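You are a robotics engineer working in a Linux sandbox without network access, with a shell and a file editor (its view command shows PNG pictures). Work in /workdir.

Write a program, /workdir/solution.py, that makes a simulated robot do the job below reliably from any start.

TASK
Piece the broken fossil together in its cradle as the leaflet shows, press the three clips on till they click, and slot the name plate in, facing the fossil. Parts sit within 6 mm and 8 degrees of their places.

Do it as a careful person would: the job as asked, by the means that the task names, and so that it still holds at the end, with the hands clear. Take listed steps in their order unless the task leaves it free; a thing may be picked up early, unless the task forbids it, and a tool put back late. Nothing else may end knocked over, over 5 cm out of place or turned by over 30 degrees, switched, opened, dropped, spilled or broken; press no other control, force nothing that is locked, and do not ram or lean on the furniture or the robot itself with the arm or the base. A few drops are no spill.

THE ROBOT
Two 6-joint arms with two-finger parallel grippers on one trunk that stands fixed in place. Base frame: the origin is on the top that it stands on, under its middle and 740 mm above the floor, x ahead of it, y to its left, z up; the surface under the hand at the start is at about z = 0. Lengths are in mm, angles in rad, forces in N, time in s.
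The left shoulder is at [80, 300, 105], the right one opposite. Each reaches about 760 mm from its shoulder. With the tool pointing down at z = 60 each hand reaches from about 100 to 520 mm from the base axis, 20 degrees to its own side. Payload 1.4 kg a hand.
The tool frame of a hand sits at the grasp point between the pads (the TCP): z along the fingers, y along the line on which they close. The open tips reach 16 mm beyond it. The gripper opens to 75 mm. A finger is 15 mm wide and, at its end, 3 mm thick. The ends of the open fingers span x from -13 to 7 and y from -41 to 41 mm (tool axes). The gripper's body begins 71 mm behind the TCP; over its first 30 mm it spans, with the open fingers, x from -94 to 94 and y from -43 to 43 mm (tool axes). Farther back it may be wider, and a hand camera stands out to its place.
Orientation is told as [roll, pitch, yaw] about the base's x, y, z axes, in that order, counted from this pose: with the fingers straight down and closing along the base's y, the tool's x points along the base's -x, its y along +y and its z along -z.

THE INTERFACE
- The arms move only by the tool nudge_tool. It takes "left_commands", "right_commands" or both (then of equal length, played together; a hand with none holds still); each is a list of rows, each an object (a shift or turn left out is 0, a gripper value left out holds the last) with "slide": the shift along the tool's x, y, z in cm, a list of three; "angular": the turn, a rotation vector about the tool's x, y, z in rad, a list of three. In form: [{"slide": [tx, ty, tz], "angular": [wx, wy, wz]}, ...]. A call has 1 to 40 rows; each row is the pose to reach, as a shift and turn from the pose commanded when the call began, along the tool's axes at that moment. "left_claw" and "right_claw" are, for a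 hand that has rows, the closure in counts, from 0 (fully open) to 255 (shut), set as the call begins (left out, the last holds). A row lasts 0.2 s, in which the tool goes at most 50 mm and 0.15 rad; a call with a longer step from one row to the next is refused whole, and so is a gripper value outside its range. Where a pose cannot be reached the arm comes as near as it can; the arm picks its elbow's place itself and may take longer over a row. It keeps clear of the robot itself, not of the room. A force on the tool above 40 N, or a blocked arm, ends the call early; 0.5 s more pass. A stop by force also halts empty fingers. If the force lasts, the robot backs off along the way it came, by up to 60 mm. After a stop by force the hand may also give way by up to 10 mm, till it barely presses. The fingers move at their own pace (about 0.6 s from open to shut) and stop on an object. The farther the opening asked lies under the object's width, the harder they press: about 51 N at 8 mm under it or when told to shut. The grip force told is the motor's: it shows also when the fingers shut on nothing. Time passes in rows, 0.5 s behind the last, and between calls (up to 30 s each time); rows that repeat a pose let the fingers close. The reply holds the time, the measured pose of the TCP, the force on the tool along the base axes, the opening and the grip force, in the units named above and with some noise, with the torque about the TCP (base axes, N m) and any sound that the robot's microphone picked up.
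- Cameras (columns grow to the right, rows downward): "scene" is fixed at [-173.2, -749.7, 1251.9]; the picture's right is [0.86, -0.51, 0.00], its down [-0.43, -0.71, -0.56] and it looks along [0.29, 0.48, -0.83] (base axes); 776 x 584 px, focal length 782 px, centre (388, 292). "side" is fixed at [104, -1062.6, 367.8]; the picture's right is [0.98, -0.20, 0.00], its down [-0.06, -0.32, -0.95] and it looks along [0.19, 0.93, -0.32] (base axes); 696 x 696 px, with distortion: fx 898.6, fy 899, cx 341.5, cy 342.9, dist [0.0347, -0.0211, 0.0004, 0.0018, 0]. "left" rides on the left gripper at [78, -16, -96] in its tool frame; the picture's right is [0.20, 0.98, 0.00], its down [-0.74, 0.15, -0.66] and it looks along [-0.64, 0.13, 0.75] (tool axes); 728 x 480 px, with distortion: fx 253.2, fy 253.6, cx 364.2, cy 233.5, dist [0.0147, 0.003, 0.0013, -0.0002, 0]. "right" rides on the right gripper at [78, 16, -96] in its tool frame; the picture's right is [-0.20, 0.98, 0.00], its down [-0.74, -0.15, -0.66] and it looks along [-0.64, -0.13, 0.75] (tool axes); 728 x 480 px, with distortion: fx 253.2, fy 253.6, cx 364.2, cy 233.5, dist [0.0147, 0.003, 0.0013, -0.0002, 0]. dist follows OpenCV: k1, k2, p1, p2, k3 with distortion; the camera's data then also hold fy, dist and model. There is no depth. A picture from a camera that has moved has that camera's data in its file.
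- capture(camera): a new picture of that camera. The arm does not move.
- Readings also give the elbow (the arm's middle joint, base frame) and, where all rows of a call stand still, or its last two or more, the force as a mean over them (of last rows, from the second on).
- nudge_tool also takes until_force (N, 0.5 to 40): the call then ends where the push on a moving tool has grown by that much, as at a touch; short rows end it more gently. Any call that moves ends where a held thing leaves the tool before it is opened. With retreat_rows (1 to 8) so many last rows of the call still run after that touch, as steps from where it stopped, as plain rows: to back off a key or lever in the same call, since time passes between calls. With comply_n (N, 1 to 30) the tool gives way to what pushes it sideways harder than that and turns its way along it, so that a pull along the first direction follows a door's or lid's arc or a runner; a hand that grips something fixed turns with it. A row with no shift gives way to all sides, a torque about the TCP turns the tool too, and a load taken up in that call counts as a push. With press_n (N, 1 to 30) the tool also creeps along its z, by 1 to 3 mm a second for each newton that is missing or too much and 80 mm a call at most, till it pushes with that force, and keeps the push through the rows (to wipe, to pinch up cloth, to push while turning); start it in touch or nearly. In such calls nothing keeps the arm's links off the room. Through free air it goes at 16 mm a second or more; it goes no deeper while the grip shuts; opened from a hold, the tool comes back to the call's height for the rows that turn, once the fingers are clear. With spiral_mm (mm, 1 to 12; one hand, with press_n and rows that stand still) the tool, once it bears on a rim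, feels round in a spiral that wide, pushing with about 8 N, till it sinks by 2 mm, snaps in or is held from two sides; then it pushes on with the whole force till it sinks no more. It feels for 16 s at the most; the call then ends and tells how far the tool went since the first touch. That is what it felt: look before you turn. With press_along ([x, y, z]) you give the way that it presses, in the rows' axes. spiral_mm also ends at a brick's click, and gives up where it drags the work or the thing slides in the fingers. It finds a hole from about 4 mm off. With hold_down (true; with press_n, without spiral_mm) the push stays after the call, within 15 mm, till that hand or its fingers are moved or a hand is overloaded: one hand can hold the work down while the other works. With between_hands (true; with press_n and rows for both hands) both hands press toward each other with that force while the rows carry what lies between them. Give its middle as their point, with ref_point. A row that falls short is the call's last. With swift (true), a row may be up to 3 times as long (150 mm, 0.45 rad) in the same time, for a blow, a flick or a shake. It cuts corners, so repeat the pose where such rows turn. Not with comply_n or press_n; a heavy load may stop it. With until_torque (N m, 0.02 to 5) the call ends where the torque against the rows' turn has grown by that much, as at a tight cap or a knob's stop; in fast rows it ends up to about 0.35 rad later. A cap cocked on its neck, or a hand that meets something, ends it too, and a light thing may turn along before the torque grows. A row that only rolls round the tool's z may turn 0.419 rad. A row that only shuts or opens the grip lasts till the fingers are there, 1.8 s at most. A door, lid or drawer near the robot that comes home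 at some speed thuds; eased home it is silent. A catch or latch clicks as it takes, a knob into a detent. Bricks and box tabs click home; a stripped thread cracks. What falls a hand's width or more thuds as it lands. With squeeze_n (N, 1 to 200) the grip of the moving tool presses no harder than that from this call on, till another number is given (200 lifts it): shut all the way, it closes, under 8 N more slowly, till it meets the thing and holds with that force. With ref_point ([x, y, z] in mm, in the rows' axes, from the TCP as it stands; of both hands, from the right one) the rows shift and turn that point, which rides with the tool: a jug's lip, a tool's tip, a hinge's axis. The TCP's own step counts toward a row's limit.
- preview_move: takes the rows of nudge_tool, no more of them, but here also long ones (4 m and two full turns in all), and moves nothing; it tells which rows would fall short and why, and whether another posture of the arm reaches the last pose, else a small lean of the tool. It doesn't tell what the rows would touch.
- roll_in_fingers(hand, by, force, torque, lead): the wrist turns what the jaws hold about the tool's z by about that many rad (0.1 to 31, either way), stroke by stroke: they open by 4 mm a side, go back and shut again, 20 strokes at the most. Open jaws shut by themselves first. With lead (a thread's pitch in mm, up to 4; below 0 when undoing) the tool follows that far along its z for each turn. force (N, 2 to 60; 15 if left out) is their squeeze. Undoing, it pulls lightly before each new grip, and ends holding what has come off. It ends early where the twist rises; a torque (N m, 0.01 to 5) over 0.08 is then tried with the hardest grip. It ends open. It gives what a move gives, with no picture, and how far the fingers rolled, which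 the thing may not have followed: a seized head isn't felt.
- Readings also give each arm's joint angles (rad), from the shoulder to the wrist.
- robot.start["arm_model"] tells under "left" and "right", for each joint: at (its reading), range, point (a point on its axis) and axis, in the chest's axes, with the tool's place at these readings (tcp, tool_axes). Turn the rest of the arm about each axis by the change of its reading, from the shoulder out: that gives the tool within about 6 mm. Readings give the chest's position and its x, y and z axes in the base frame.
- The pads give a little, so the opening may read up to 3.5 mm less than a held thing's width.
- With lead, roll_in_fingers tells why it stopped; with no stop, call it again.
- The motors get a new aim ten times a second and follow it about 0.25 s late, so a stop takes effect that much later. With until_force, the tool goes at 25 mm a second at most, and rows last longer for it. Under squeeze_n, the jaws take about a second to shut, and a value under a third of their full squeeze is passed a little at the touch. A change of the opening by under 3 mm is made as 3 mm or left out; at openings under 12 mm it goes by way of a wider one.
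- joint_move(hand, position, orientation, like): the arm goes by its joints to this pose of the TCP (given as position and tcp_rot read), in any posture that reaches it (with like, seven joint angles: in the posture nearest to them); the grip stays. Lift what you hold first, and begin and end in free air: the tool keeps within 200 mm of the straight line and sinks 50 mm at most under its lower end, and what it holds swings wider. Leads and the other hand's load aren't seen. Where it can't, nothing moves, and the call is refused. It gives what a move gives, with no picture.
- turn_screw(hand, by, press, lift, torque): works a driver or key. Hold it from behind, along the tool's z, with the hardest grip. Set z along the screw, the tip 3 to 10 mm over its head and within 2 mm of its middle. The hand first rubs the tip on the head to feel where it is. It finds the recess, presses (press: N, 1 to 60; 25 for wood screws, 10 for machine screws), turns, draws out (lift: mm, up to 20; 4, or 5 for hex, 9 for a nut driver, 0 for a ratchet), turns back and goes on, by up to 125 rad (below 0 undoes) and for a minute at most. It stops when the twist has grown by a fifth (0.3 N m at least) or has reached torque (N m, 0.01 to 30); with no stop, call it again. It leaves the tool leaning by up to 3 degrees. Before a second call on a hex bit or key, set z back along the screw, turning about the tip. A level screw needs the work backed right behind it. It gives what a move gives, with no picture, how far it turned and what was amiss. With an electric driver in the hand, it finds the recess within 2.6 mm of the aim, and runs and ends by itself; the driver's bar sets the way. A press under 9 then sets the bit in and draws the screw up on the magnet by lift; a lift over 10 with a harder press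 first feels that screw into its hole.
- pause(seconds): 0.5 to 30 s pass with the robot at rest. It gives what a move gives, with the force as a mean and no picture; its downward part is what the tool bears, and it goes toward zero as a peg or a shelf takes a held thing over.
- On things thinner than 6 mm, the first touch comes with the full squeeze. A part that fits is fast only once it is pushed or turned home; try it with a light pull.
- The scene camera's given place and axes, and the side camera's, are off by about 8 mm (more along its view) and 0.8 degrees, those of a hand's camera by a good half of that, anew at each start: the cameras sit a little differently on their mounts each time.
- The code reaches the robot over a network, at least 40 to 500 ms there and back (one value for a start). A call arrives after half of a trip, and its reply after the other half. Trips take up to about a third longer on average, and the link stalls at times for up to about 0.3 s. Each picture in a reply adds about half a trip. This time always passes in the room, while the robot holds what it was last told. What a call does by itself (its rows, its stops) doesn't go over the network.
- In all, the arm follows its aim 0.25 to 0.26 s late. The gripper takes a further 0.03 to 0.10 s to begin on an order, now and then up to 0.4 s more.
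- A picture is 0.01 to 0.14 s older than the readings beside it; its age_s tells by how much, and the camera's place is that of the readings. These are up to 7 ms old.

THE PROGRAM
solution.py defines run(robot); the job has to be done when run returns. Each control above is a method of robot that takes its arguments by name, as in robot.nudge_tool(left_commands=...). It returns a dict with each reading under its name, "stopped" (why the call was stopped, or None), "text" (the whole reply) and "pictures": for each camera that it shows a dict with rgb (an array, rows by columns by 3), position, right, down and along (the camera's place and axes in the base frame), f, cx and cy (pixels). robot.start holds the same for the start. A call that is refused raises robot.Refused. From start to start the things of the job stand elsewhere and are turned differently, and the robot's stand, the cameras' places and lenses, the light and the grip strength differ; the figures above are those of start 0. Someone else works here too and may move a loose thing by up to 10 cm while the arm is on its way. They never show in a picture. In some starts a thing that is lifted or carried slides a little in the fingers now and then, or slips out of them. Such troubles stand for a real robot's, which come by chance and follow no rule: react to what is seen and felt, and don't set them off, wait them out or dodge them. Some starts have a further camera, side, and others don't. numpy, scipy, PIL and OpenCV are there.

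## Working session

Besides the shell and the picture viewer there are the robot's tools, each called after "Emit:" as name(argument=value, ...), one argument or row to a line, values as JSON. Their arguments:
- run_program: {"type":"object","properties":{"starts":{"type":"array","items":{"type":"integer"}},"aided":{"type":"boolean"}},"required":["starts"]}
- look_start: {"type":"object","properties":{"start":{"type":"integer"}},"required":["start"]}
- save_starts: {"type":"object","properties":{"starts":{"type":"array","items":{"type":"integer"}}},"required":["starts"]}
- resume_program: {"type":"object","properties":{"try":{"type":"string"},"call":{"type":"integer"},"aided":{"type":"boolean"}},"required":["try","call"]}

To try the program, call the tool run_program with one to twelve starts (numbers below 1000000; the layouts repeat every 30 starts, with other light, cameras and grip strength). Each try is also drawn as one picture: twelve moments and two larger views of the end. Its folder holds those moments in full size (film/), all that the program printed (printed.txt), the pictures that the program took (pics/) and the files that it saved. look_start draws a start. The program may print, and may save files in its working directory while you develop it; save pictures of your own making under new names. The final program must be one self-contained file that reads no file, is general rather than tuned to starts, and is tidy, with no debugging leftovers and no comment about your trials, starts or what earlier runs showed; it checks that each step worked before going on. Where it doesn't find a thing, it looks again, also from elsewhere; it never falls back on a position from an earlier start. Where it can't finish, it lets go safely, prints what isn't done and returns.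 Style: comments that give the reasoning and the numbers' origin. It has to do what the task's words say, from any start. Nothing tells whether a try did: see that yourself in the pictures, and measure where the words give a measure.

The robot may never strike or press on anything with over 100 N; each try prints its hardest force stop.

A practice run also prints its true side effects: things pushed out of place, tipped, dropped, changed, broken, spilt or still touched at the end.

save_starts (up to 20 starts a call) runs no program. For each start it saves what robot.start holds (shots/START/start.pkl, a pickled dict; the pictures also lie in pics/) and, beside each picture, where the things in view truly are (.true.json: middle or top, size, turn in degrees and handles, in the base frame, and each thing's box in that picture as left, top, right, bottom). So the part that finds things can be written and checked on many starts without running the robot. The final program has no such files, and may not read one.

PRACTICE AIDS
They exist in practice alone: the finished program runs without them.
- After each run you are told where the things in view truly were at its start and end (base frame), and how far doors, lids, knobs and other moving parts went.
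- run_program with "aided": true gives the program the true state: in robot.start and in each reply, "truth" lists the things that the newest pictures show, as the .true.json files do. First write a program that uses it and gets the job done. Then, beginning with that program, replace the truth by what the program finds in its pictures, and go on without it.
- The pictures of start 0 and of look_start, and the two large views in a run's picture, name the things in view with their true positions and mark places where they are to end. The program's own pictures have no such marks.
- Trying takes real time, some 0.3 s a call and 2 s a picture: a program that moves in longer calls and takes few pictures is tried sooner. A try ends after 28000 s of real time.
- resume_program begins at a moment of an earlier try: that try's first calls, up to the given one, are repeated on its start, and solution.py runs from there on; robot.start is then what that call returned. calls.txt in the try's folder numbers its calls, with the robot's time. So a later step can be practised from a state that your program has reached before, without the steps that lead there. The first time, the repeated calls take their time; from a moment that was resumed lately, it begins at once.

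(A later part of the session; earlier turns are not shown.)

```bash
cd /workdir && cat src/e_scene.py
```

```text
def ramp(v, low, high):
    return np.clip((v - low) / (high - low), 0, 1)


PATTERN_STEP, PATTERN_YAWS = 1.3, np.radians(np.arange(0, 360, 10))


def top_patterns():
    """The pieces' tops as seen from above at each yaw: masks, and patterns of length 1 and mean 0."""
    x, y = np.meshgrid(*[np.arange(-62, 63) / 3 * PATTERN_STEP] * 2)
    masks, patterns = [], []
    for k, yaw in itertools.product(range(9), PATTERN_YAWS):
        u, v = x * math.cos(yaw) + y * math.sin(yaw), y * math.cos(yaw) - x * math.sin(yaw)
        w = half_width(u + PIECE_X[k])
        f = abs(v / w)
        bowed = u + PIECE_X[k] - 0.5 * w * f * f
        arc = np.array(SEPTA)[np.searchsorted(np.add(SEPTA[1:], SEPTA[:-1]) / 2, bowed)]
        white = (abs(bowed - arc) < 0.06 * w) | (f > BORDER) | (f > CENTRE_LINES[1]) & (f < CENTRE_LINES[0])
        on = (f < 1) & (u - v * CUTS[k] > -PIECE_LENGTH[k] / 2) & (u - v * CUTS[k + 1] < PIECE_LENGTH[k] / 2)
        pattern = cv2.GaussianBlur(np.where(f > BEVEL, 0.45, np.where(white, 1, 0.62)), (0, 0), 2.2)[2::3, 2::3]
        on = on[2::3, 2::3]
        masks.append(on.ravel())
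        patterns.append(unit((on * (pattern - pattern[on].mean())).ravel()))
    return np.array(masks, np.float32).T, np.array(patterns, np.float32).T


PATTERN_MASKS, PATTERNS = top_patterns()
# A fit's quality: a thing in view gives 0.5 to 0.9, a bare background under 0.25. Between the fingers
# or under them, their shadows take some of it away.
SEEN, SHADED, ABSENT = 0.45, 0.34, 0.28
TABLE_X, TABLE_Y = (70, 560), (-680, 680)  # where the hands can reach things
CLIP_RESTS = (np.eye(3), ry(np.pi / 2))  # on its legs, on its side
ASLANT = [turn(0.4 * rz(a)[:, 0]) for a in np.arange(6) * np.pi / 3]  # a piece that leans on a board's edge
Sighting = collections.namedtuple("Sighting", "score part middle T S fit view")


def rests(shape):
    """The turns in which a part can lie on level ground: a piece on any of its six faces."""
    downs = ([-UP, UP, (1, 0, 0)] if shape is CLIP else [-UP, (0, 1, 0), (0, -1, 0)] if shape is PLATE
             else [-UP, UP, *shape.normals[[0, 1, 2, 12]]])
    levels = unit(np.cross(downs, np.ones(3)))
    return [np.array([level, np.cross(level, down), np.negative(down)]) for level, down in zip(levels, downs)]


def laid(shape, R):
    """The pose with the turn R in which a shape lies on the ground, its middle over the origin."""
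    return pose(R, -np.r_[(R @ shape.centre)[:2], (shape.corners @ R[2]).min()])


class Scene:
    """The things of the job, and how pictures find and follow them."""

    def __init__(self, start):
        kalman = self.kalman = Filter()
        self.arms = [Arm(name, start, kalman) for name in SIDES]
        self.fingers = Thing(kalman, "fingers", "fingers", None)
        self.cradle = Thing(kalman, "cradle", "cradle", CRADLE)
        self.boards = [Thing(kalman, "board", "board", BOARD) for _ in range(2)]
        self.stand = Thing(kalman, "stand", "stand", STAND)
        self.pieces = [Thing(kalman, f"piece {9 - k} from the wide end", "piece", PIECES[k]) for k in range(9)]
        self.clips = [Thing(kalman, f"clip {k + 1}", "clip", CLIP) for k in range(3)]
        self.plate = Thing(kalman, "name plate", "plate", PLATE)
        self.parts = self.pieces + self.clips + [self.plate]
        self.tints = {arm: [] for arm in self.arms}
        self.update(start)

    def found(self):
        return [t for t in [self.cradle, *self.boards, self.stand, *self.parts]
                if t.T is not None and not (isinstance(t.parent, Thing) and t.parent.T is None)]

    def loose(self, kind):
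        """The parts of a kind that are neither home nor in a hand, found or not."""
        return [t for t in self.parts if t.kind == kind and not t.done and not isinstance(t.parent, Arm)]

    def held(self, arm):
        return next((t for t in self.parts if t.parent is arm), None)

    def forget(self, ground):
        """A board or the cradle is lost, with what sits loosely in it."""
        for rider in [self.stand, *self.parts]:
            if rider.parent is ground and not rider.done:
                rider.lose()
        ground.lose()

    def update(self, reply):
        self.readings = {arm: arm.reading(reply) for arm in self.arms}
        self.recall(self.readings)

    def recall(self, readings):
        for arm in self.arms:
            arm.take(*readings[arm])

    def replay(self, views):
        """Goes through views with the arms as they stood in each."""
        for view in views:
            self.recall(view.readings)
            yield view
        self.recall(self.readings)

    def floor(self, points):
        """The height of the table, a board, the cradle or a rim under each of the points."""
        flat = np.atleast_2d(points) * [1, 1, 0]
        height = np.zeros(len(flat))
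        for thing, top in [(self.cradle, DECK)] + [(board, BOARD_FLOOR) for board in self.boards]:
            if thing.T is not None:
                beyond = (abs(apply(inv(thing.T), flat)) - thing.shape.high)[:, :2].max(1)
                height[beyond < 0] = top + 3
                height[beyond < -5] = top
        return height

    def resting(self, part, T, yaw, sideways):
        """Sets a pose down on what lies under it. Gives the pose and its covariance: on level ground only
        yaw and sideways shift are in doubt, on a rim or the cradle also tilt and height."""
        corners = apply(T, part.shape.corners)
        lowest = corners[:, 2].min()
        feet = corners[corners[:, 2] < lowest + 12]
        heights = self.floor(np.vstack([feet + (x, y, 0) for x in (-3, 3) for y in (-3, 3)]))
        level = np.ptp(heights) == 0 and heights[0] < DECK and abs(T[2, :3]).max() > 0.999
        S = spread((0.004, 0.004, yaw), (sideways, sideways, 0.25)) if level else spread(max(yaw, 0.1), max(sideways, 4))
        turned = adjoint(pose(T[:3, :3].T))
        return shift(0, 0, (heights.min() + np.median(heights)) / 2 - lowest) @ T, turned @ S @ turned.T

    # Following things whose poses are roughly known

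    def in_camera(self, view, thing):
        """A thing's expected pose in the camera's frame, its covariance, and its change with the state."""
        (C, by_camera), (T, by_thing) = view.arm.camera(), thing.placed()
        T = inv(C) @ T
        J = by_thing - adjoint(inv(T)) @ by_camera
        # A thing may look a pixel too large or too small, and so too near or too far. A held one looks
        # the same in each picture, so its errors do not average out.
        ray = inv(T)[:3, 3] - thing.shape.centre
        pixels = 3 if thing.parent is view.arm and thing is not self.fingers else 1
        ray = np.r_[0, 0, 0, ray] * pixels * np.linalg.norm(ray) / (view.focal[0] * thing.shape.radius)
        return T, J @ self.kalman.P @ J.T + spread(0.001, 0.12) + np.outer(ray, ray), J

    def hands(self, view):
        C = inv(view.arm.camera()[0])
        return [(hand_shape(round(arm.opening), arm.side), C @ arm.where()) for arm in self.arms]

    def around(self, view, but):
        """Everything but one thing, placed in the camera's frame."""
        C = inv(view.arm.camera()[0])
        placed = [(t.shape, C @ t.where()) for t in self.found() if t is not but]
        return placed if but is self.fingers else placed + self.hands(view)

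    def fit(self, view, thing, moved=0):
        T, S, _ = self.in_camera(view, thing)
        return Fit(view, thing.shape, T, S + moved, self.around(view, thing))

    def accept(self, view, thing, fit):
        """The Kalman update. The fit has already weighed the picture against the expectation."""
        for _ in range(3):
            T, S, J = self.in_camera(view, thing)
            gain = np.linalg.solve(S, J @ self.kalman.P).T
            x = change(T, fit.T)
            self.kalman.correct(gain @ x)
            if np.linalg.norm(x[:3]) < 0.02 and np.linalg.norm(x[3:]) < 8:
                break
        P = self.kalman.P - gain @ (S - np.linalg.inv(np.linalg.inv(S) + fit.H)) @ gain.T
        self.kalman.P = (P + P.T) / 2

    def follow(self, view, thing, moved=None, enough=SEEN):
        """Measures a thing in a view. True if it is there, False if it should show but does not, else None.
        `moved` is the covariance of a push or slip; it is believed only if the picture then fits clearly better."""
        fit = self.fit(view, thing)
        span = thing.shape.radius * view.focal[0] / np.linalg.norm(apply(fit.T, thing.shape.centre))
        if fit.length < min(max(80, 2 * span), 400):
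            return None
        if moved is not None:
            other = self.fit(view, thing, moved)
            if other.quality > max(enough, fit.quality + 0.07) and other.length > 0.7 * fit.length:
                thing.loosen(moved)
                fit = other
        if fit.quality < enough:
            return False if fit.quality < ABSENT else None
        self.accept(view, thing, fit)
        return True

    def see_fingers(self, view):
        """The fingers' outline tells how the camera sits on its mount."""
        self.fingers.shape = finger_shape(view.arm.opening)
        self.fingers.put(np.eye(4), spread(0.003, 0.2), view.arm)
        self.follow(view, self.fingers)
        self.fingers.put(None)

    def calibrate(self, views, thing):
        """Follows a thing through the views, the nearest first, so that each fit helps the next."""
        distances = {view: np.linalg.norm(thing.middle() - view.arm.camera()[0][:3, 3]) for view in self.replay(views)}
        for view in self.replay(sorted((v for v in views if distances[v] < 260 + thing.shape.radius), key=distances.get)):
            self.follow(view, thing)

    # Finding things

    def bare(self, view, known):
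        """The pixels that show neither the hands nor the known things."""
        C = inv(view.arm.camera()[0])
        return ~(view.paint(self.hands(view), 8) | view.paint([(t.shape, C @ t.where()) for t in known], 3))

    def hues(self, view):
        """Pictures of log(red / green) and log(green / blue), less the table's own, which takes out the cast."""
        return -np.diff(np.log(view.image + 4)) - np.median(self.tints[view.arm], 0).astype(np.float32)

    def note_tint(self, view):
        """Nothing large in view is less yellow than the table."""
        hues = -np.diff(np.log(view.image[:200:4, ::4] + 4))[self.bare(view, [])[:200:4, ::4]]
        self.tints[view.arm].append(np.median(hues[hues.sum(1) <= np.percentile(hues.sum(1), 35)], 0))

    def from_above(self, view, picture, z, xs, ys):
        return view.flatten(picture.astype(np.float32), inv(view.arm.camera()[0]) @ shift(0, 0, z), xs, ys)

    def find_large(self, views, thing, z, features, template, yaws):
        """Slides a top view of the cradle or a board over the pictures, and fits the best matches."""
        step, matches, tries = 6, [], []
        xs, ys = np.arange(-130, 760, step), np.arange(-800, 800, step)
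        x, y = np.meshgrid(*[np.arange(-32, 33) * step] * 2)
        templates = [template(x * math.cos(a) + y * math.sin(a), y * math.cos(a) - x * math.sin(a)).astype(np.float32)
                     for a in yaws]
        others = [t for t in self.found() if t.parent is None and t not in self.parts]
        for view in self.replay(views):
            eye = view.arm.camera()[0][:3, 3]
            near = ys[abs(ys - eye[1]) < 480]
            seen = self.from_above(view, features(self.hues(view)) * self.bare(view, others)[..., None], z, xs, near)
            seen[(xs < TABLE_X[0]) | (xs > TABLE_X[1]) | (np.hypot(xs - eye[0], near[:, None] - eye[1]) > 380)] = 0
            if (seen[..., 0] > 0.5).sum() > 50:
                scores = np.array([cv2.matchTemplate(seen, t, cv2.TM_CCORR) for t in templates])
                k, row, column = np.unravel_index(scores.argmax(), scores.shape)
                matches.append((scores.max(), view, pose(rz(yaws[k]), (xs[column + 32], near[row + 32], 0))))
        guesses = {view: T for _, view, T in sorted(matches, key=lambda m: -m[0])[:3]
                   if all(np.linalg.norm(T[:3, 3] - other.T[:3, 3]) > 130 for other in others)}
        S = spread((0.001, 0.001, 0.06), (12, 12, 0.2))
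        for view in self.replay(guesses):
            # The cradle's colours lie nearly the same when it is turned end for end about its trough.
            for T in [guesses[view]] + [guesses[view] @ pose(rz(np.pi), (0, 2 * TROUGH_Y, 0))] * (thing is self.cradle):
                thing.put(T, S)
                tries.append((self.fit(view, thing), view, T))
        thing.put(None)
        tries = [t for t in tries if t[0].quality > SEEN and t[0].length > 600]
        if tries:
            fit, view, T = max(tries, key=lambda t: t[0].quality * t[0].length ** 0.15)
            thing.put(T, S)
            for _ in self.replay([view]):
                self.accept(view, thing, fit)
            self.calibrate([v for v in views if v is not view], thing)

    def find_cradle(self, views):
        def features(hues):
            felt = ramp(hues[..., 0], 0.5, 0.7) * ramp(hues[..., 1], 0.3, 0.15)
            return 2 * np.dstack([ramp(hues.sum(2), 0.45, 0.65) * (1 - felt), felt]) - [1, 0.3]

        def template(x, y):
            body = (abs(x) < 157) & (abs(y) < 65)
            trough = (abs(x) < TROUGH_END) & (abs(y - TROUGH_Y) < half_width(x))
            felt = trough & (x < min([TROUGH_END] + [p.T[0, 3] - 16 for p in self.pieces if p.done]))
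            return np.dstack([1.5 * (body & ~trough) - 0.5 * ((abs(x) < 177) & (abs(y) < 85)), 3.0 * felt - 0.5 * body])

        self.find_large(views, self.cradle, DECK, features, template, np.radians(np.arange(0, 360, 7.5)))

    def find_board(self, views, board):
        def features(hues):
            return np.dstack([2 * ramp(hues.sum(2), 0.06, 0.14) * ramp(hues[..., 0], 0.6, 0.5) - 1] * 2)

        def template(x, y):
            beyond = np.maximum(abs(x) - BOARD_HALF[0], abs(y) - BOARD_HALF[1])
            return np.dstack([1.5 * (beyond < 0) - 0.5 * (beyond < 25)] * 2)

        self.find_large(views, board, BOARD_FLOOR, features, template, np.radians(np.arange(0, 180, 6)))

    def find_plate(self, views):
        """The stand sits in a corner of one board, with the print toward the board's middle."""
        tries, S = [], spread((0.04, 0.005, 0.02), (1, 1, 0.5))
        for view in self.replay(views):
            for board, half_turn in itertools.product([b for b in self.boards if b.T is not None], (0, np.pi)):
                place = pose(rz(half_turn)) @ shift(*STAND_AT)
                self.plate.put(place, S, board)
                eye = apply(inv(self.plate.where()), view.arm.camera()[0][:3, 3])
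                if eye[1] < -25 and np.linalg.norm(eye) < 380:
                    tries.append((self.fit(view, self.plate), board, place))
        self.plate.put(None)
        tries = [t for t in tries if t[0].quality > SEEN + 0.05 and t[0].length > 130]
        if tries:
            _, board, place = max(tries, key=lambda t: t[0].quality * t[0].length ** 0.3)
            self.stand.put(place, spread(0.002, 0.2), board)
            self.plate.put(place, S, board)
            self.calibrate(views, self.plate)

    def colour_map(self, view, kind, known):
        """From 1 where a pixel has the colour of that kind of part to -1 where it has not; 0 where it is hidden."""
        hues = self.hues(view)
        if kind == "clip":  # yellower than wood; glare may be anything
            match = np.maximum(ramp(hues[..., 1] - hues[..., 0], 0.14, 0.28), 0.5 * ramp(view.image[..., 1], 215, 235))
            match = cv2.morphologyEx(match, cv2.MORPH_CLOSE, np.ones((5, 5)))
        else:  # darker than the ground about it, once the white lines are rubbed out
            light = view.image.max(2)
            small = cv2.resize(light, None, fx=0.125, fy=0.125, interpolation=cv2.INTER_AREA)
            ground = cv2.blur(cv2.morphologyEx(small, cv2.MORPH_CLOSE, np.ones((15, 15))), (5, 5))
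            dark = cv2.erode(light, np.ones((5, 5))) / (1 + cv2.resize(ground, light.shape[::-1]))
            match = ramp(dark, 0.68, 0.52) * ramp(hues[..., 0], 0.35, 0.2)
        return (2 * match - 1) * self.bare(view, known)

    def blobs(self, view, colours):
        """The places where a colour map is densest, at half the height of a part on what lies there."""
        eye, z = view.arm.camera()[0][:3, 3], 20.0
        xs = np.arange(*TABLE_X, 2.0)
        ys = np.arange(max(TABLE_Y[0], eye[1] - 330), min(TABLE_Y[1], eye[1] + 330), 2.0)
        density = cv2.GaussianBlur(np.maximum(self.from_above(view, colours, z, xs, ys), 0), (0, 0), 5.5)
        rows, columns = np.nonzero((density == cv2.dilate(density, np.ones((19, 19)))) & (density > 0.3))
        rays = [r for r in np.c_[xs[columns], ys[rows], np.full(len(rows), z)] - eye if np.linalg.norm(r) < -1.8 * r[2]]
        return [eye + r * (self.floor(eye + r)[0] + 11 - eye[2]) / r[2] for r in rays]

    def unexplained(self, views, kind):
        """The places where most views show the colour of a kind of part, though nothing is known there."""
        known = [t for t in self.found() if t not in [self.cradle, *self.boards]]
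        spots = [spot for view in self.replay(views) for spot in self.blobs(view, self.colour_map(view, kind, known))]
        places = []
        for spot in sorted(spots, key=lambda p: -sum(np.linalg.norm(p - other) < 20 for other in spots)):
            if all(np.linalg.norm(spot - place) > 50 for place in places):
                places.append(spot)
        return places[:4]

    def try_pose(self, view, part, T, S):
        """Fits a part at a guessed pose, and leaves what is known of it as it was."""
        C, J = view.arm.camera()
        T = inv(C) @ T
        J = adjoint(inv(T)) @ J
        return Fit(view, part.shape, T, S + J @ self.kalman.P @ J.T, self.around(view, part))

    def read_top(self, view, place, tilt):
        """Which piece's top shows near a place? Gives (likeness, piece, pose) for each."""
        C, plane = view.arm.camera()[0], pose(tilt, place) @ shift(0, 0, 9)
        steps = np.arange(-32, 33) * PATTERN_STEP
        grey = cv2.GaussianBlur(view.image.mean(2), (0, 0), 0.6 * view.focal[0] / np.linalg.norm(place - C[:3, 3]))
        top = np.sqrt(view.flatten(grey, inv(C) @ plane, steps, steps))
        patches = np.lib.stride_tricks.sliding_window_view(top - top.mean(), (41, 41)).reshape(625, -1)
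        variance = (patches * patches) @ PATTERN_MASKS - (patches @ PATTERN_MASKS) ** 2 / PATTERN_MASKS.sum(0)
        likeness = ((patches @ PATTERNS) / np.sqrt(np.maximum(variance, 1))).reshape(25, 25, 9, -1)
        guesses = []
        for k, piece in enumerate(self.pieces):
            row, column, yaw = np.unravel_index(likeness[:, :, k].argmax(), likeness[:, :, k].shape)
            T = plane @ pose(rz(PATTERN_YAWS[yaw]), (steps[column + 20], steps[row + 20], -20))
            guesses.append((likeness[:, :, k].max(), piece, T))
        return guesses

    def match_silhouette(self, view, colours, place, part, rest):
        """The pose in a way of resting whose silhouette covers a colour map best: (score, part, pose)."""
        eye, step, best = view.arm.camera()[0][:3, 3], 1.5, []
        seen = self.from_above(view, colours, place[2], *(place[k] + np.arange(-72, 73) * step for k in (0, 1)))
        for yaw in np.radians(np.arange(0, 360, 8)):
            T = shift(*(place - 11 * UP)) @ laid(part.shape, rz(yaw) @ rest)
            silhouette = np.zeros((85, 85), np.uint8)
            for hull in part.shape.hulls:
                rays = apply(T, hull) - eye
                flat = (eye + rays * (place[2] - eye[2]) / rays[:, 2:] - place)[:, :2] / step + 42
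                cv2.fillConvexPoly(silhouette, cv2.convexHull((flat * 8).astype(np.int32)), 1, shift=3)
            template = (1.4 * silhouette - 0.4 * cv2.dilate(silhouette, np.ones((7, 7), np.uint8))).astype(np.float32)
            _, score, _, (column, row) = cv2.minMaxLoc(cv2.matchTemplate(seen, template, cv2.TM_CCORR))
            best.append((score / abs(template).sum(), part, shift((column - 30) * step, (row - 30) * step, 0) @ T))
        return max(best, key=lambda g: g[0])

    def sightings(self, view, kind, known, thorough=False, near=None):
        """The loose parts of a kind that a view may show besides the known things."""
        colours, seen, loose = self.colour_map(view, kind, known), [], self.loose(kind)
        for place in self.blobs(view, colours):
            if near is not None and np.linalg.norm(place - near) > loose[0].shape.radius:
                continue
            if kind == "clip":
                guesses = [self.match_silhouette(view, colours, place, loose[0], rest) for rest in CLIP_RESTS]
            else:
                guesses = [g for tilt in [np.eye(3)] + ASLANT * thorough for g in self.read_top(view, place, tilt)
                           if g[1] in loose]
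                guesses = sorted(guesses, key=lambda g: -g[0])[:8 if thorough else 4]
                guesses = [g for g in guesses if g[0] > guesses[0][0] - 0.17]
            for likeness, part, T in guesses:
                if likeness > 0.28:
                    T, S = self.resting(part, T, 0.08, 2.5)
                    fit = self.try_pose(view, part, T, S)
                    if fit.quality > SEEN and fit.length > 110:
                        middle = apply(view.arm.camera()[0] @ fit.T, part.shape.centre)
                        seen.append(Sighting(likeness + 2 * fit.quality - 1.2, part, middle, T, S, fit, view))
        return seen

    def search(self, views, kind, thorough=False):
        """Looks for the parts of a kind that are not found. All sightings of a spot vote on which part is there."""
        loose, spots = self.loose(kind), []
        missing = [t for t in loose if t.T is None]
        if not missing:
            return
        known = [t for t in self.found() if t not in [self.cradle, *self.boards]]
        for view in self.replay(views):
            for new in self.sightings(view, kind, known, thorough):
                spot = next((s for s in spots if np.linalg.norm(s[0].middle - new.middle) < 20), None)
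                spots.append([new]) if spot is None else spot.append(new)
        votes = np.zeros((len(spots), len(loose)))
        for (i, spot), (j, part) in itertools.product(enumerate(spots), enumerate(loose)):
            votes[i, j] = np.linalg.norm([max(s.score, 0) for s in spot if s.part.shape is part.shape])
        # A spot that looks clearly more like a piece known elsewhere is left alone.
        votes *= (votes > 0.25) & (votes > 0.7 * votes.max(1, initial=0)[:, None]) & [t in missing for t in loose]
        for i, j in sorted(zip(*linear_sum_assignment(-votes)), key=lambda pair: -votes[pair]):
            part = loose[j]
            if votes[i, j] > 0:
                best = max((s for s in spots[i] if s.part.shape is part.shape), key=lambda s: s.score)
                if all(clearance(part.shape, best.T, t.shape, t.where(), 1) > -4 for t in loose if t.T is not None):
                    part.put(best.T, best.S)
                    for view in self.replay([best.view]):
                        self.accept(view, part, best.fit)
                    self.calibrate([v for v in views if v is not best.view], part)

    def scan(self, view, part, place):
        """Slides a part's silhouette over the ground within 70 mm of a place, in each way of resting and at
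        each yaw. Gives for each rest the poses along whose rim the colour changes most."""
        C, guesses = view.arm.camera()[0], []
        spots = place + np.mgrid[-70:71:2.5, -70:71:2.5, :1].reshape(3, -1).T
        spots[:, 2] = self.floor(spots)
        middle = spots[len(spots) // 2]
        free = self.bare(view, [t for t in self.found() if t not in [self.cradle, *self.boards]])
        picture = np.dstack([np.log(cv2.GaussianBlur(view.image, (0, 0), 1.2) + 10), free])
        picture[round(view.size[1]):] = 0
        for rest in rests(part.shape):
            best = []
            for yaw in np.radians(np.arange(0, 360, 12)):
                T = laid(part.shape, rz(yaw) @ rest)
                outline = Outline(view, part.shape, inv(C) @ shift(*middle) @ T, [])
                rim = np.flatnonzero(outline.outward)
                rim = rim[::1 + len(rim) // 40]
                if len(rim) > 10:
                    uv = view.pixels(outline.points[rim] + ((spots - middle) @ C[:3, :3])[:, None])
                    outer, inner = (cv2.remap(picture, (uv + s * outline.normal[rim] * outline.outward[rim, None])
                                              .astype(np.float32), None, cv2.INTER_LINEAR) for s in (3, -3))
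                    step = np.tanh(1.5 * np.linalg.norm((outer - inner)[..., :3], axis=2))
                    scores = (step * outer[..., 3] * inner[..., 3]) @ outline.weight[rim] / outline.weight[rim].sum()
                    best.append((scores.max(), shift(*spots[scores.argmax()]) @ T))
            guesses += [T for _, T in sorted(best, key=lambda g: -g[0])[:8]]
        return guesses

    def search_fallen(self, views, part, place):
        """Looks near a place for a part that may lie anyhow. Its faces look much alike, so a pose counts
        only if it fits in views from several sides."""
        guesses, S = [], spread(0.04, 2)
        for view in self.replay(views):
            for T in self.scan(view, part, place):
                fit = self.try_pose(view, part, *self.resting(part, T, 0.1, 2.5))
                guesses.append((fit.quality * (fit.length > 90), view.arm.camera()[0] @ fit.T))
        guesses = [T for quality, T in sorted(guesses, key=lambda g: -g[0])[:24] if quality > SHADED]
        fits = [[self.try_pose(view, part, T, S) for T in guesses] for view in self.replay(views)]
        lengths = np.array([[min(fit.length, 120) for fit in row] for row in fits])
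        scores = (lengths * [[fit.quality for fit in row] for row in fits]).sum(0) / np.maximum(lengths.sum(0), 240)
        if guesses and scores.max() > SEEN:
            T = guesses[scores.argmax()]
            # The plate's outline is the same upside down. It is taken to have fallen by the shorter turn.
            if part is self.plate and part.last_seen is not None:
                flipped = T @ pose(ry(np.pi), 2 * PLATE.centre)
                T = min(T, flipped, key=lambda way: np.linalg.norm(change(part.last_seen, way)[:3]))
            part.put(T, S)
            self.calibrate(views, part)

    def confirm(self, view, part):
        """Does a close view show this very part where it is expected? No other guess may fit better."""
        fit = self.fit(view, part, spread(0.02, 1))
        if fit.quality < SEEN:
            return False
        if part.kind != "plate":
            others = [t for t in self.found() if t not in [part, self.cradle, *self.boards]]
            T, part.T = part.T, None
            rivals = self.sightings(view, part.kind, others, near=apply(view.arm.camera()[0] @ fit.T, part.shape.centre))
            part.T = T
            corners = apply(fit.T, part.shape.corners)[:, None]
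            for rival in rivals:
                apart = np.linalg.norm(corners - apply(rival.fit.T, rival.part.shape.corners), axis=2).min(1).max()
                if rival.fit.quality > fit.quality + 0.05 and (rival.part.shape is not part.shape or apart > 5):
                    return False
        part.loosen(spread(0.02, 1))
        self.accept(view, part, fit)
        return True
```

```bash
cd /workdir && cat src/g_motion.py src/f_planning.py
```

```text
# --------------------------------------------------------------------------------------- motion

STIFFNESS = np.array([80.0, 80, 80, 10, 10, 10])  # N m per rad: how hard each joint pulls toward its command
FRICTION = 0.01  # the most by which a free joint comes to rest off its command
# A fading shake (rad) frees the joints of their friction; with these signs the fingertips hardly move.
SHAKE = np.outer([0.014, -0.012, 0.01, -0.008, 0.006, -0.004, 0.002, 0, 0], [1, 1, -1, 1, -1, 1])
SQUEEZE = {"piece": 30, "clip": 200, "plate": 200}  # N; clips and plate are pushed home by the pads' friction


class Setback(Exception):
    """A step did not work out. The job takes stock and tries again."""


class Motion:
    """Moves the arms in joint space, so that the elbow and the wrist go the way that was planned."""

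    def __init__(self, robot, scene, planner):
        self.robot, self.scene, self.planner = robot, scene, planner
        self.parked, self.clicked = set(), False

    def send(self, arm, postures, **options):
        base = inv(linkage(arm.side, arm.command)[0])
        rows = [{"slide": (D[:3, 3] / 10).tolist(), "angular": turn_vector(D[:3, :3]).tolist()}
                for D in (base @ linkage(arm.side, a)[0] for a in postures)]
        try:
            reply = self.robot.nudge_tool(**{arm.name + "_commands": rows}, **options)
        except self.robot.Refused as refusal:
            raise Setback(f"a move was refused ({refusal})") from None
        self.scene.update(reply)
        self.clicked |= any(sound in reply["text"].partition("heard")[2] for sound in ("snap", "click"))
        trouble = reply["stopped"] or "out of reach" in reply["text"] and "the arm fell short"
        arm.command = arm.joints if trouble else postures[-1]
        part = self.scene.held(arm)
        # The pads give by up to 3.5 mm; fingers that have closed further hold nothing.
        if part is not None and arm.opening < max(part.grip.width - 7, 0.2):
            part.lose()
            raise Setback(f"the {part.name} slipped out")
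        if trouble:
            raise Setback(trouble)

    def move(self, arm, postures, pace=40, shake=False, **options):
        """Goes through the postures by at most `pace` mm a row, and a matching turn (the limits are 50 and 0.15)."""
        path = [arm.command]
        for b in postures:
            a = path[-1]
            fine = [linkage(arm.side, a + (b - a) * s)[0] for s in np.linspace(0, 1, 13)]
            steps = np.array([change(A, B) for A, B in zip(fine, fine[1:])])
            rate = max(np.linalg.norm(steps[:, 3:], axis=1).max(), 300 * np.linalg.norm(steps[:, :3], axis=1).max())
            path += list(np.linspace(a, b, 2 + int(12 * rate / pace))[1:])
        path = path[1:] + (list(path[-1] + SHAKE) if shake else path[-1:])
        self.parked.discard(arm)
        for first in range(0, len(path), 40):
            self.send(arm, path[first:first + 40], **options)

    def claw(self, arm, opening):
        return {arm.name + "_claw": round(255 * (1 - min(opening, 75) / 75))}

    def open(self, arm, opening):
        self.send(arm, [arm.command] * 3, **self.claw(arm, opening))

    def shut(self, arm, part):
        self.send(arm, [arm.command] * 7, squeeze_n=SQUEEZE[part.kind], **self.claw(arm, 0))

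    def settle(self, arm, a, pace=12, **options):
        """An exact move in free air. As the joints then rest on their command, they tell where that truly is."""
        self.move(arm, [a], pace, shake=True, **options)
        arm.command = a + 0.7 * np.clip(arm.joints - a, -2 * FRICTION, 2 * FRICTION)

    def press(self, arm, a, point, force, pace=6):
        """Goes to a posture and on by as much as makes the soft joints push on a point with a force (a vector)."""
        _, points, axes = linkage(arm.side, a)
        torques = (axes * np.cross(point - points, force)).sum(1) / 1000
        self.move(arm, [np.clip(a + torques / STIFFNESS, LOWEST, HIGHEST)], pace)

    def rise(self, arm):
        """Straight up to the carrying height."""
        T = arm.where()
        height = self.planner.carrying_height() + 2 - self.planner.lowest(arm, T)
        if height > 3:
            postures = [raised(arm, T, h, 0) or raised(arm, T, h, 0.4) for h in (min(12, height), min(30, height), height)]
            self.move(arm, [p[0] for p in postures if p], 15)

    def travel(self, arm, goal, far=0, opening=None):
        self.rise(arm)
        far = max(far, self.planner.far_edge(arm.where()[:3, 3]))
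        self.move(arm, self.planner.route(arm, goal, far), **({} if opening is None else self.claw(arm, opening)))
        if abs(arm.command - arm.joints).max() > 3 * FRICTION:  # a stop has left the command elsewhere than thought
            arm.command = arm.joints

    def park(self, arm):
        """Beside its own foot, out of the other arm's way."""
        if arm not in self.parked:
            self.travel(arm, joint_angles(arm.side, pose(DOWN, (200, 345 * arm.side, 150))))
            self.parked.add(arm)

    def go(self, arm, goal, far=0, opening=None):
        """Travels with the other arm parked."""
        self.park(next(a for a in self.scene.arms if a is not arm))
        self.travel(arm, goal, far, opening)

    def look(self, arm):
        return View(arm, self.robot.capture(camera=arm.name)["pictures"][arm.name], self.scene.readings)


# ------------------------------------------------------------------------------------- planning

# G is the tool's pose in the part's frame; only with a `final` grip can the part go into its place.
Grip = collections.namedtuple("Grip", "G width cost final number")
Hold = collections.namedtuple("Hold", "arm grip cost opening")
Step = collections.namedtuple("Step", "cost hold kind T taker")  # kind is "home", "down" or "pass", to the pose T
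TIP, TIP_HALF = 16.0, 6.3  # how far the fingers reach beyond the TCP, and their ends' half width
MARGIN = 0.03  # kept from the joints' limits, for corrections
PLAYS = (18, 10)  # how much wider than a part the fingers open to take it: in the open, and in a tight place
# How far the tool may lean from a grip where the reach is short. The closing pads turn a loose part
# that far, and a piece drops flat in the trough; clips and plate must go in straight.
LEAN_TAKING, LEAN_PLACING = 0.12, {"piece": 0.08, "clip": 0.02, "plate": 0.02}


def grip_family(tips, down, across, width, tilts, cost, final):
    """The fingers reach along `down` till their lowest corner is level with `tips`, and close along
    `across`: both ways round, and tilted about the line on which they close."""
    down, family = np.array(down, float), []
    for flip, tilt in itertools.product((1, -1), sorted({s * t for t in tilts for s in (1, -1)})):
        y = flip * np.array(across, float)
        R = np.c_[np.cross(y, down), y, down] @ ry(tilt)
        G = pose(R, tips - down * TIP_HALF * abs(math.sin(tilt)) - TIP * R[:, 2])
        family.append(Grip(G, width, cost + 3 * tilt ** 2, final, None))
    return family


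@functools.lru_cache(None)
def grips(shape):
    family = []
    if shape is CLIP:
        # It goes on held across its bar, with the tips clear of the fossil. One that lies on its side
        # is taken by a leg or by the bar's other two faces, and one on its back by a leg.
        for y in (0, -14, 14):
            family += grip_family((0, y, 24.2), -UP, (1, 0, 0), 10.1, (0, 0.25, 0.5), abs(y) / 10, True)
        for x, y in itertools.product((1, -1), (1, -1)):
            family += grip_family((3.3 * x, 19 * y, 27.8), (x, 0, 0), UP, 8.0, (0, 0.3, 0.6), 0, False)
            for z in (6, 12):
                family += grip_family((3.3 * x, STUD_Y * y, z), (x, 0, 0), (0, 1, 0), 10.4, (0, 0.3), 0.5, False)
        for y in (1, -1):
            family += grip_family((0, STUD_Y * y, 20), UP, (0, 1, 0), 10.4, (0, 0.3, 0.6), 0.5, False)
    elif shape is PLATE:
        # It goes in held by its faces. One that lies flat is taken by its long edges, with the tips at the ground.
        for x in (0, -20, 20):
            family += grip_family((x, 0, 27), -UP, (0, 1, 0), 3.8, (0, 0.25, 0.5, 0.75, 1), abs(x) / 40, True)
        for x, y in itertools.product((0, -12, 12), (1, -1)):
            family += grip_family((x, 1.5 * y, 22.9), (0, y, 0), UP, 45.8, (0, 0.2), 1 + abs(x) / 12, False)
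    else:
        # A piece is held where its two sides face each other, with the tips 3 mm above the trough's rim.
        k = PIECES.index(shape)
        x = half_width(PIECE_X[k]) * (abs(CUTS[k]) - abs(CUTS[k + 1])) / 2
        width = 2 * half_width(PIECE_X[k] + x)
        family += grip_family((x, 0, 7.5), -UP, (0, 1, 0), width, (0, 0.15, 0.3, 0.45, 0.6), 0, True)
        # One that has toppled is taken by the same sides from an end or from below, or by its top and bottom.
        for down in np.array([(1, 0, 0), (-1, 0, 0), (0, 0, 1)]):
            family += grip_family((x, 0, 8) + 3 * down, down, (0, 1, 0), width, (0, 0.3, 0.5, 0.65), 1, False)
        for down in np.array([(1, 0, 0), (-1, 0, 0), (0, 1, 0), (0, -1, 0)]):
            family += grip_family((0, 0, 10.4) + 4 * down, down, UP, 20.8, (0, 0.35), 2, False)
        # One whose sides are hemmed in is first taken out by its broken ends.
        across = unit(np.array([2, -CUTS[k] - CUTS[k + 1], 0]))
        width = PIECE_LENGTH[k] * across[0] + 8 * abs(CUTS[k] - CUTS[k + 1])
        family += grip_family((0, 0, 7.5), -UP, across, width, (0, 0.3), 3, False)
    return [g._replace(number=n) for n, g in enumerate(family)
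            if clearance(hand_shape(round(g.width + 8), 1), g.G, shape, np.eye(4), 2) > 1]


def raised(arm, T, height, lean, pivot=None):
    """The joints for a tool pose moved up by a height, and how far the tool then leans outward about the
    pivot (or its tips); None if out of reach. The reach shrinks with height, so from 8 mm on it may lean more.
    The first 25 mm go along the pads' plane, so that slanting fingers pass the part between them."""
    pivot = apply(T, [0, 0, TIP]) if pivot is None else pivot
    axis = unit(np.cross(pivot - arm_foot(arm.side), UP))
    way = np.r_[-T[:2, 1] * T[2, 1] / max(1 - T[2, 1] ** 2, 0.5) * min(height, 25), height]
    for angle in np.arange(0, lean + 0.008 * max(0, height - 8) + 1e-6, 0.02):
        a = arm.solve(pose(turn(angle * axis), pivot + way) @ shift(*-pivot) @ T, MARGIN)
        if a is not None:
            return a, angle
    return None


class Planner:
    """Which arm can take what and how, and by which way it gets there."""

    def __init__(self, scene):
        self.scene = scene
        self.failures = collections.Counter()
        self.daring = 0  # raised only where no other way is left: it narrows the margins that are mere caution

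    def shun(self, part, hold):
        """A hold that did not work out costs more from now on, so that another is tried."""
        self.failures[part, hold.arm, hold.grip.number] += 1

    def standing(self, but=None):
        return [t for t in self.scene.found() if t is not but and not isinstance(t.parent, Arm)]

    def carrying_height(self):
        """Hands and loads travel 16 mm above the tallest thing, which at first is the plate in its stand."""
        return 16 + max([55] + [apply(t.where(), t.shape.corners)[:, 2].max() for t in self.standing()])

    def lowest(self, arm, T):
        """The lowest point of a hand and its load at a tool pose."""
        part = self.scene.held(arm)
        low = apply(T, hand_shape(round(arm.opening), arm.side).corners)[:, 2].min()
        return low if part is None else min(low, apply(T @ part.T, part.shape.corners)[:, 2].min())

    def far_edge(self, point):
        """The leaflet stands behind all things, so it is at least this far off at a point of the work."""
        under = [t for t in [self.scene.cradle, *self.scene.boards]
                 if t.T is not None and (abs(apply(inv(t.T), point))[:2] < t.shape.high[:2] + 20).all()]
        return 30 + max([point[0] + 20] + [apply(t.T, t.shape.corners)[:, 0].max() for t in under])

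    def room(self, arm, a, far):
        """How far a posture keeps from what no picture measures. The leaflet leans back at 54 degrees from
        behind the work (x = far), a wall may stand 150 mm beside the outermost thing, and the scene
        camera's pole rises between the arms. The robot itself stops a hand 50 to 92 mm from its arm's foot."""
        read, points, _ = linkage(arm.side, a)
        corners = hand_shape(40, arm.side).corners
        edge = max([455] + [(apply(t.where(), t.shape.corners)[:, 1] * arm.side).max() + 150 for t in self.standing()])
        x, y, z = np.vstack([apply(arm.tool_at(a), corners), points[2:5]]).T
        radius = np.r_[np.zeros(len(corners)), 45, 60, 60]
        hand = apply(read, corners)
        foot = np.clip(hand, points[0] * [1, 1, 0], points[0])
        return min((0.81 * (max(far, 425) - x) + 0.59 * z - radius).min(), (edge - y * arm.side - radius).min(),
                   (np.hypot(x - 15, y) - 70 - radius).min(), hand[:, 0].min() - 25,
                   np.linalg.norm(hand - foot, axis=1).min() - 92 + 12 * self.daring)

    def route(self, arm, goal, far):
        """The postures to pass on the way to the goal: none if that is safe, else some with the hand drawn in."""
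        other = next(a for a in self.scene.arms if a is not arm)
        height, load = self.carrying_height() - 8, self.scene.held(other)
        obstacles = [(hand_shape(round(other.opening), other.side), other.where())]
        obstacles += [(load.shape, load.where())] if load else []

        def free(a):
            T = arm.tool_at(a)
            return min(self.lowest(arm, T) - height, self.room(arm, a, far),
                       *(clearance(hand_shape(round(arm.opening), arm.side), T, *o, 20) - 12 for o in obstacles))

        def drawn_in(a, radius):
            tucked = joint_angles(arm.side, pose(DOWN, arm_foot(arm.side) + (radius, 0, 45)))
            return np.r_[a[0], tucked[1:5], a[5]]

        start, middle = arm.command, (arm.command + goal) / 2
        routes = [[goal]] + [route for r in (260, 170) for route in (
            [drawn_in(middle, r), goal], [drawn_in(goal, r), goal], [drawn_in(start, r), goal],
            [drawn_in(start, r), drawn_in(goal, r), goal])]
        enough, tried = min(0, free(start) - 2, free(goal) - 2), []
        for route in routes:
            tried.append(min(free(a + (b - a) * s) for a, b in zip([start] + route, route) for s in np.arange(1, 11) / 10))
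            if tried[-1] >= enough:
                break
        return routes[np.argmax(tried)]

    def viewpoints(self, place, arms, axis):
        """Postures from which a camera looks down steeply on a place, the best first: from along an axis if given."""
        options, yaws = [], (0, 0.7, -0.7, 1.4, -1.4, 1.9, -1.9)
        for arm, yaw, pitch, back in itertools.product(arms, yaws, (0, 0.3), (35, -15)):
            x, y, _ = place - arm_foot(arm.side)
            T = pose(rz(math.atan2(y, x) + yaw) @ ry(pitch) @ DOWN, place) @ shift(-back, 0, 0)
            T = shift(*-(130 * T[:3, 2] / -T[2, 2])) @ T
            posture = raised(arm, T, 0, 0.5, place)
            if posture and self.room(arm, posture[0], self.far_edge(place)) > 0:
                if self.lowest(arm, arm.tool_at(posture[0])) > self.carrying_height():
                    askew = 0 if axis is None else abs(T[:3, 1] @ axis)
                    cost = 0.2 * abs(yaw) + pitch + 2 * posture[1] + 0.3 * (back < 0) + 2 * askew ** 2
                    options.append((cost, arm, posture[0]))
        return [option[1:] for option in sorted(options, key=lambda o: o[0])]

    def gaps(self, shape, T, but):
        """The gaps of a placed shape, up to 8 mm: to table, boards and cradle, and to the loose things."""
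        gaps = [apply(T, shape.corners)[:, 2].min(), 8]
        for thing in self.standing(but):
            loose = thing in self.scene.parts and not thing.done
            gaps[loose] = min(gaps[loose], clearance(shape, T, thing.shape, thing.where(), 8))
        return gaps

    def effort(self, arm, T, grip, lean):
        """A quick test of the joints alone: the cost of holding a part at T, infinite if it cannot be."""
        tool = T @ grip.G
        high = tool[2, 2] < -0.5 and raised(arm, tool, 8, lean)
        if not high or not raised(arm, tool, 0, lean):
            return np.inf
        return grip.cost + 25 * high[1] + 6 * max(0, 0.2 - spare_travel(high[0]))

    def hold(self, arm, part, T, grip, lean, plays):
        """The same with all obstacles, for the fingers opened by one of the plays. Gives a Hold or None."""
        cost = self.effort(arm, T, grip, lean) + 2 * self.failures[part, arm, grip.number]
        postures = [raised(arm, T @ grip.G, height, lean) for height in (0, 14, 30, 55)] if cost < np.inf else [None]
        if not all(postures) or min(self.room(arm, a, self.far_edge(T[:3, 3])) for a, _ in postures) < 0:
            return None
        options = []
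        for k, play in enumerate(plays):
            opening = min(grip.width + play, 75)
            shape = hand_shape(round(opening), arm.side)
            fixed, loose = np.min([self.gaps(shape, arm.tool_at(a), part) for a, _ in postures[:3]], 0)
            if fixed > (-2.5 if part.parent is arm else -1.2 * self.daring) and loose > 0.5:
                options.append(Hold(arm, grip, cost + 0.5 * k + 3 / loose, opening))
                if loose > 5:
                    break
        return min(options, key=lambda h: h.cost, default=None)

    def holds(self, part, T, lean, plays, family):
        found = (self.hold(arm, part, T, grip, lean, plays) for arm in self.scene.arms for grip in family)
        return sorted(filter(None, found), key=lambda h: h.cost)

    def resting_places(self, part):
        """Places on level ground with room all round, each with a cost."""
        circle = rod(0, 0, part.shape.radius + 4, 0, 0, STEEL)[0][:12]
        others = [(t.shape, inv(t.where())) for t in self.standing(part) if t not in self.scene.boards]
        for x, y in itertools.product(range(130, 401, 22), range(-374, 375, 22)):
            ring = np.vstack([circle, circle / 2, [0, 0, 0]]) + (x, y, 0)
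            heights = self.scene.floor(ring)
            if np.ptp(heights) == 0 and heights[0] in (0, BOARD_FLOOR):
                ring[:, 2] = heights + 6
                free = min(shape.distance(apply(T, ring), 30) for shape, T in others)
                if free > 8:
                    yield ring[-1] - 6 * UP, 15 / free + 0.3 * (heights[0] == 0)

    def by_table(self, part, starts, ends):
        """The best way to set a part down upright so that it can be taken again with one of the end holds."""
        def few(holds):
            """The best hold for each arm and each way round."""
            return {(h.arm, *h.grip.G[:3, 1].round()): h for h in holds[::-1] if h.grip.G[2, 2] < -0.7}.values()

        def best(holds, T):
            return min(((h.cost + self.effort(h.arm, T, h.grip, 0), h) for h in holds), key=lambda o: o[0],
                       default=(np.inf, None))

        starts, ends, steps = few(starts), few(ends), []
        for (place, cost), yaw in itertools.product(self.resting_places(part), np.radians(range(0, 360, 20))):
            T = pose(rz(yaw), place)
            first, giver = best(starts, T)
            second, taker = best(ends if first < np.inf else [], T)
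            if second < np.inf:
                way = np.linalg.norm(place - part.middle()) / 500
                steps.append(Step(2 + cost + way + first + second, giver, "down", T, taker))
        for step in sorted(steps, key=lambda s: s.cost)[:150]:
            if all(self.hold(h.arm, part, step.T, h.grip, 0, PLAYS[:1]) for h in (step.hold, step.taker)):
                return [step]
        return []

    def by_hand(self, part, starts, ends):
        """Ways to pass a part to the other hand: between the arms, with the hands coming from both sides."""
        steps, height = [], self.carrying_height()
        for pair in sorted(itertools.product(starts, ends), key=lambda p: p[0].cost + p[1].cost):
            giver, taker = pair
            a, b = giver.grip.G[:3, 2], taker.grip.G[:3, 2]
            hands = [hand_shape(round(h.grip.width + PLAYS[0]), h.arm.side) for h in pair]
            if giver.arm is taker.arm or a @ b > 0.6 or clearance(hands[0], giver.grip.G, hands[1], taker.grip.G, 6) < 5:
                continue
            z, y = -unit(a + b), unit(b - a) * giver.arm.side
            level = pose(np.array([np.cross(y, z), y, z])) @ shift(*-part.shape.centre)
            for x, yaw, pitch, roll in itertools.product((250, 310), (0, -0.4, 0.4), (0, -0.4), (0, -0.3, 0.3)):
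                T = pose(rz(yaw) @ ry(pitch) @ rx(roll), (x, 0, height + 55)) @ level
                postures = [(h.arm, h.arm.solve(T @ h.grip.G @ shift(0, 0, -back), 0.12)) for h in pair for back in (0, 50)]
                if all(q is not None for _, q in postures) and all(
                        self.room(arm, q, 0) > 0 and apply(arm.tool_at(q), hands[0].corners)[:, 2].min() > height
                        for arm, q in postures):
                    cramped = max(0, 0.35 - min(spare_travel(q) for _, q in postures))
                    steps.append(Step(2 + giver.cost + taker.cost + 6 * cramped, giver, "pass", T, taker))
            if len(steps) > 30:
                break
        return steps

    def by_tipping(self, part, starts):
        """A way to set a part down as nearly upright as the hand can tilt. Let go, it tips onto the nearest face."""
        options = []
        for hold, pitch, roll in itertools.product(starts, np.arange(-7, 8) / 10, (0, -0.35, 0.35, -0.7, 0.7)):
            T = laid(part.shape, ry(pitch) @ rx(roll) @ DOWN @ hold.grip.G[:3, :3].T)
            hand = hand_shape(round(hold.grip.width + PLAYS[1]), hold.arm.side)
            if apply(T @ hold.grip.G, hand.corners)[:, 2].min() > 0:
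                options.append((hold.cost + 10 * math.acos(min(1, T[2, 2])) + 3 * (pitch ** 2 + roll ** 2), hold, T))
        places = sorted(self.resting_places(part), key=lambda p: p[1] + np.linalg.norm(p[0] - part.middle()) / 500)
        for cost, hold, T in sorted(options, key=lambda o: o[0])[:30]:
            for (place, _), yaw in itertools.product(places[:60:3], np.radians(range(0, 360, 30))):
                goal = pose(rz(yaw), place) @ T
                if self.hold(hold.arm, part, goal, hold.grip, 0, PLAYS[1:]):
                    return Step(cost, hold, "down", goal, None)
        return None

    def starts(self, part):
        """The holds with which a part can be taken where it lies, or the one that it is in."""
        if isinstance(part.parent, Arm):
            return [Hold(part.parent, part.grip._replace(G=inv(part.T), cost=0), 0, None)]
        return self.holds(part, part.where(), LEAN_TAKING, PLAYS, grips(part.shape))

    def best_step(self, part, goals):
        final, lean = [g for g in grips(part.shape) if g.final], LEAN_PLACING[part.kind]
        starts, steps = self.starts(part), []
        for start, goal in itertools.product(starts, goals):
            end = start.grip.final and self.hold(start.arm, part, goal, start.grip, lean, (1,))
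            if end:
                steps.append(Step(start.cost + end.cost, start, "home", goal, None))
        if starts and min((s.cost for s in steps), default=np.inf) > 5:
            ends = sorted((h for goal in goals for h in self.holds(part, goal, lean, (1,), final)), key=lambda h: h.cost)
            if part.kind != "plate":
                steps += self.by_table(part, starts, ends)
            if part.kind != "piece" and not steps:
                anyhow = [Hold(arm, grip, grip.cost, None) for arm in self.scene.arms for grip in final]
                steps = self.by_hand(part, starts, ends) or self.by_hand(part, starts, anyhow)
        return min(steps, key=lambda s: s.cost, default=None)

    def next_step(self, part, goals):
        """How to hold a part and where to bring it next, on its way to one of the goals; with no goals, just
        to a free place. None if there is no way."""
        for direct, self.daring in itertools.product((True, False) if goals else (False,), range(4)):
            step = self.best_step(part, goals) if direct else self.by_tipping(part, self.starts(part))
            if step is not None:
                return step
        return None
```

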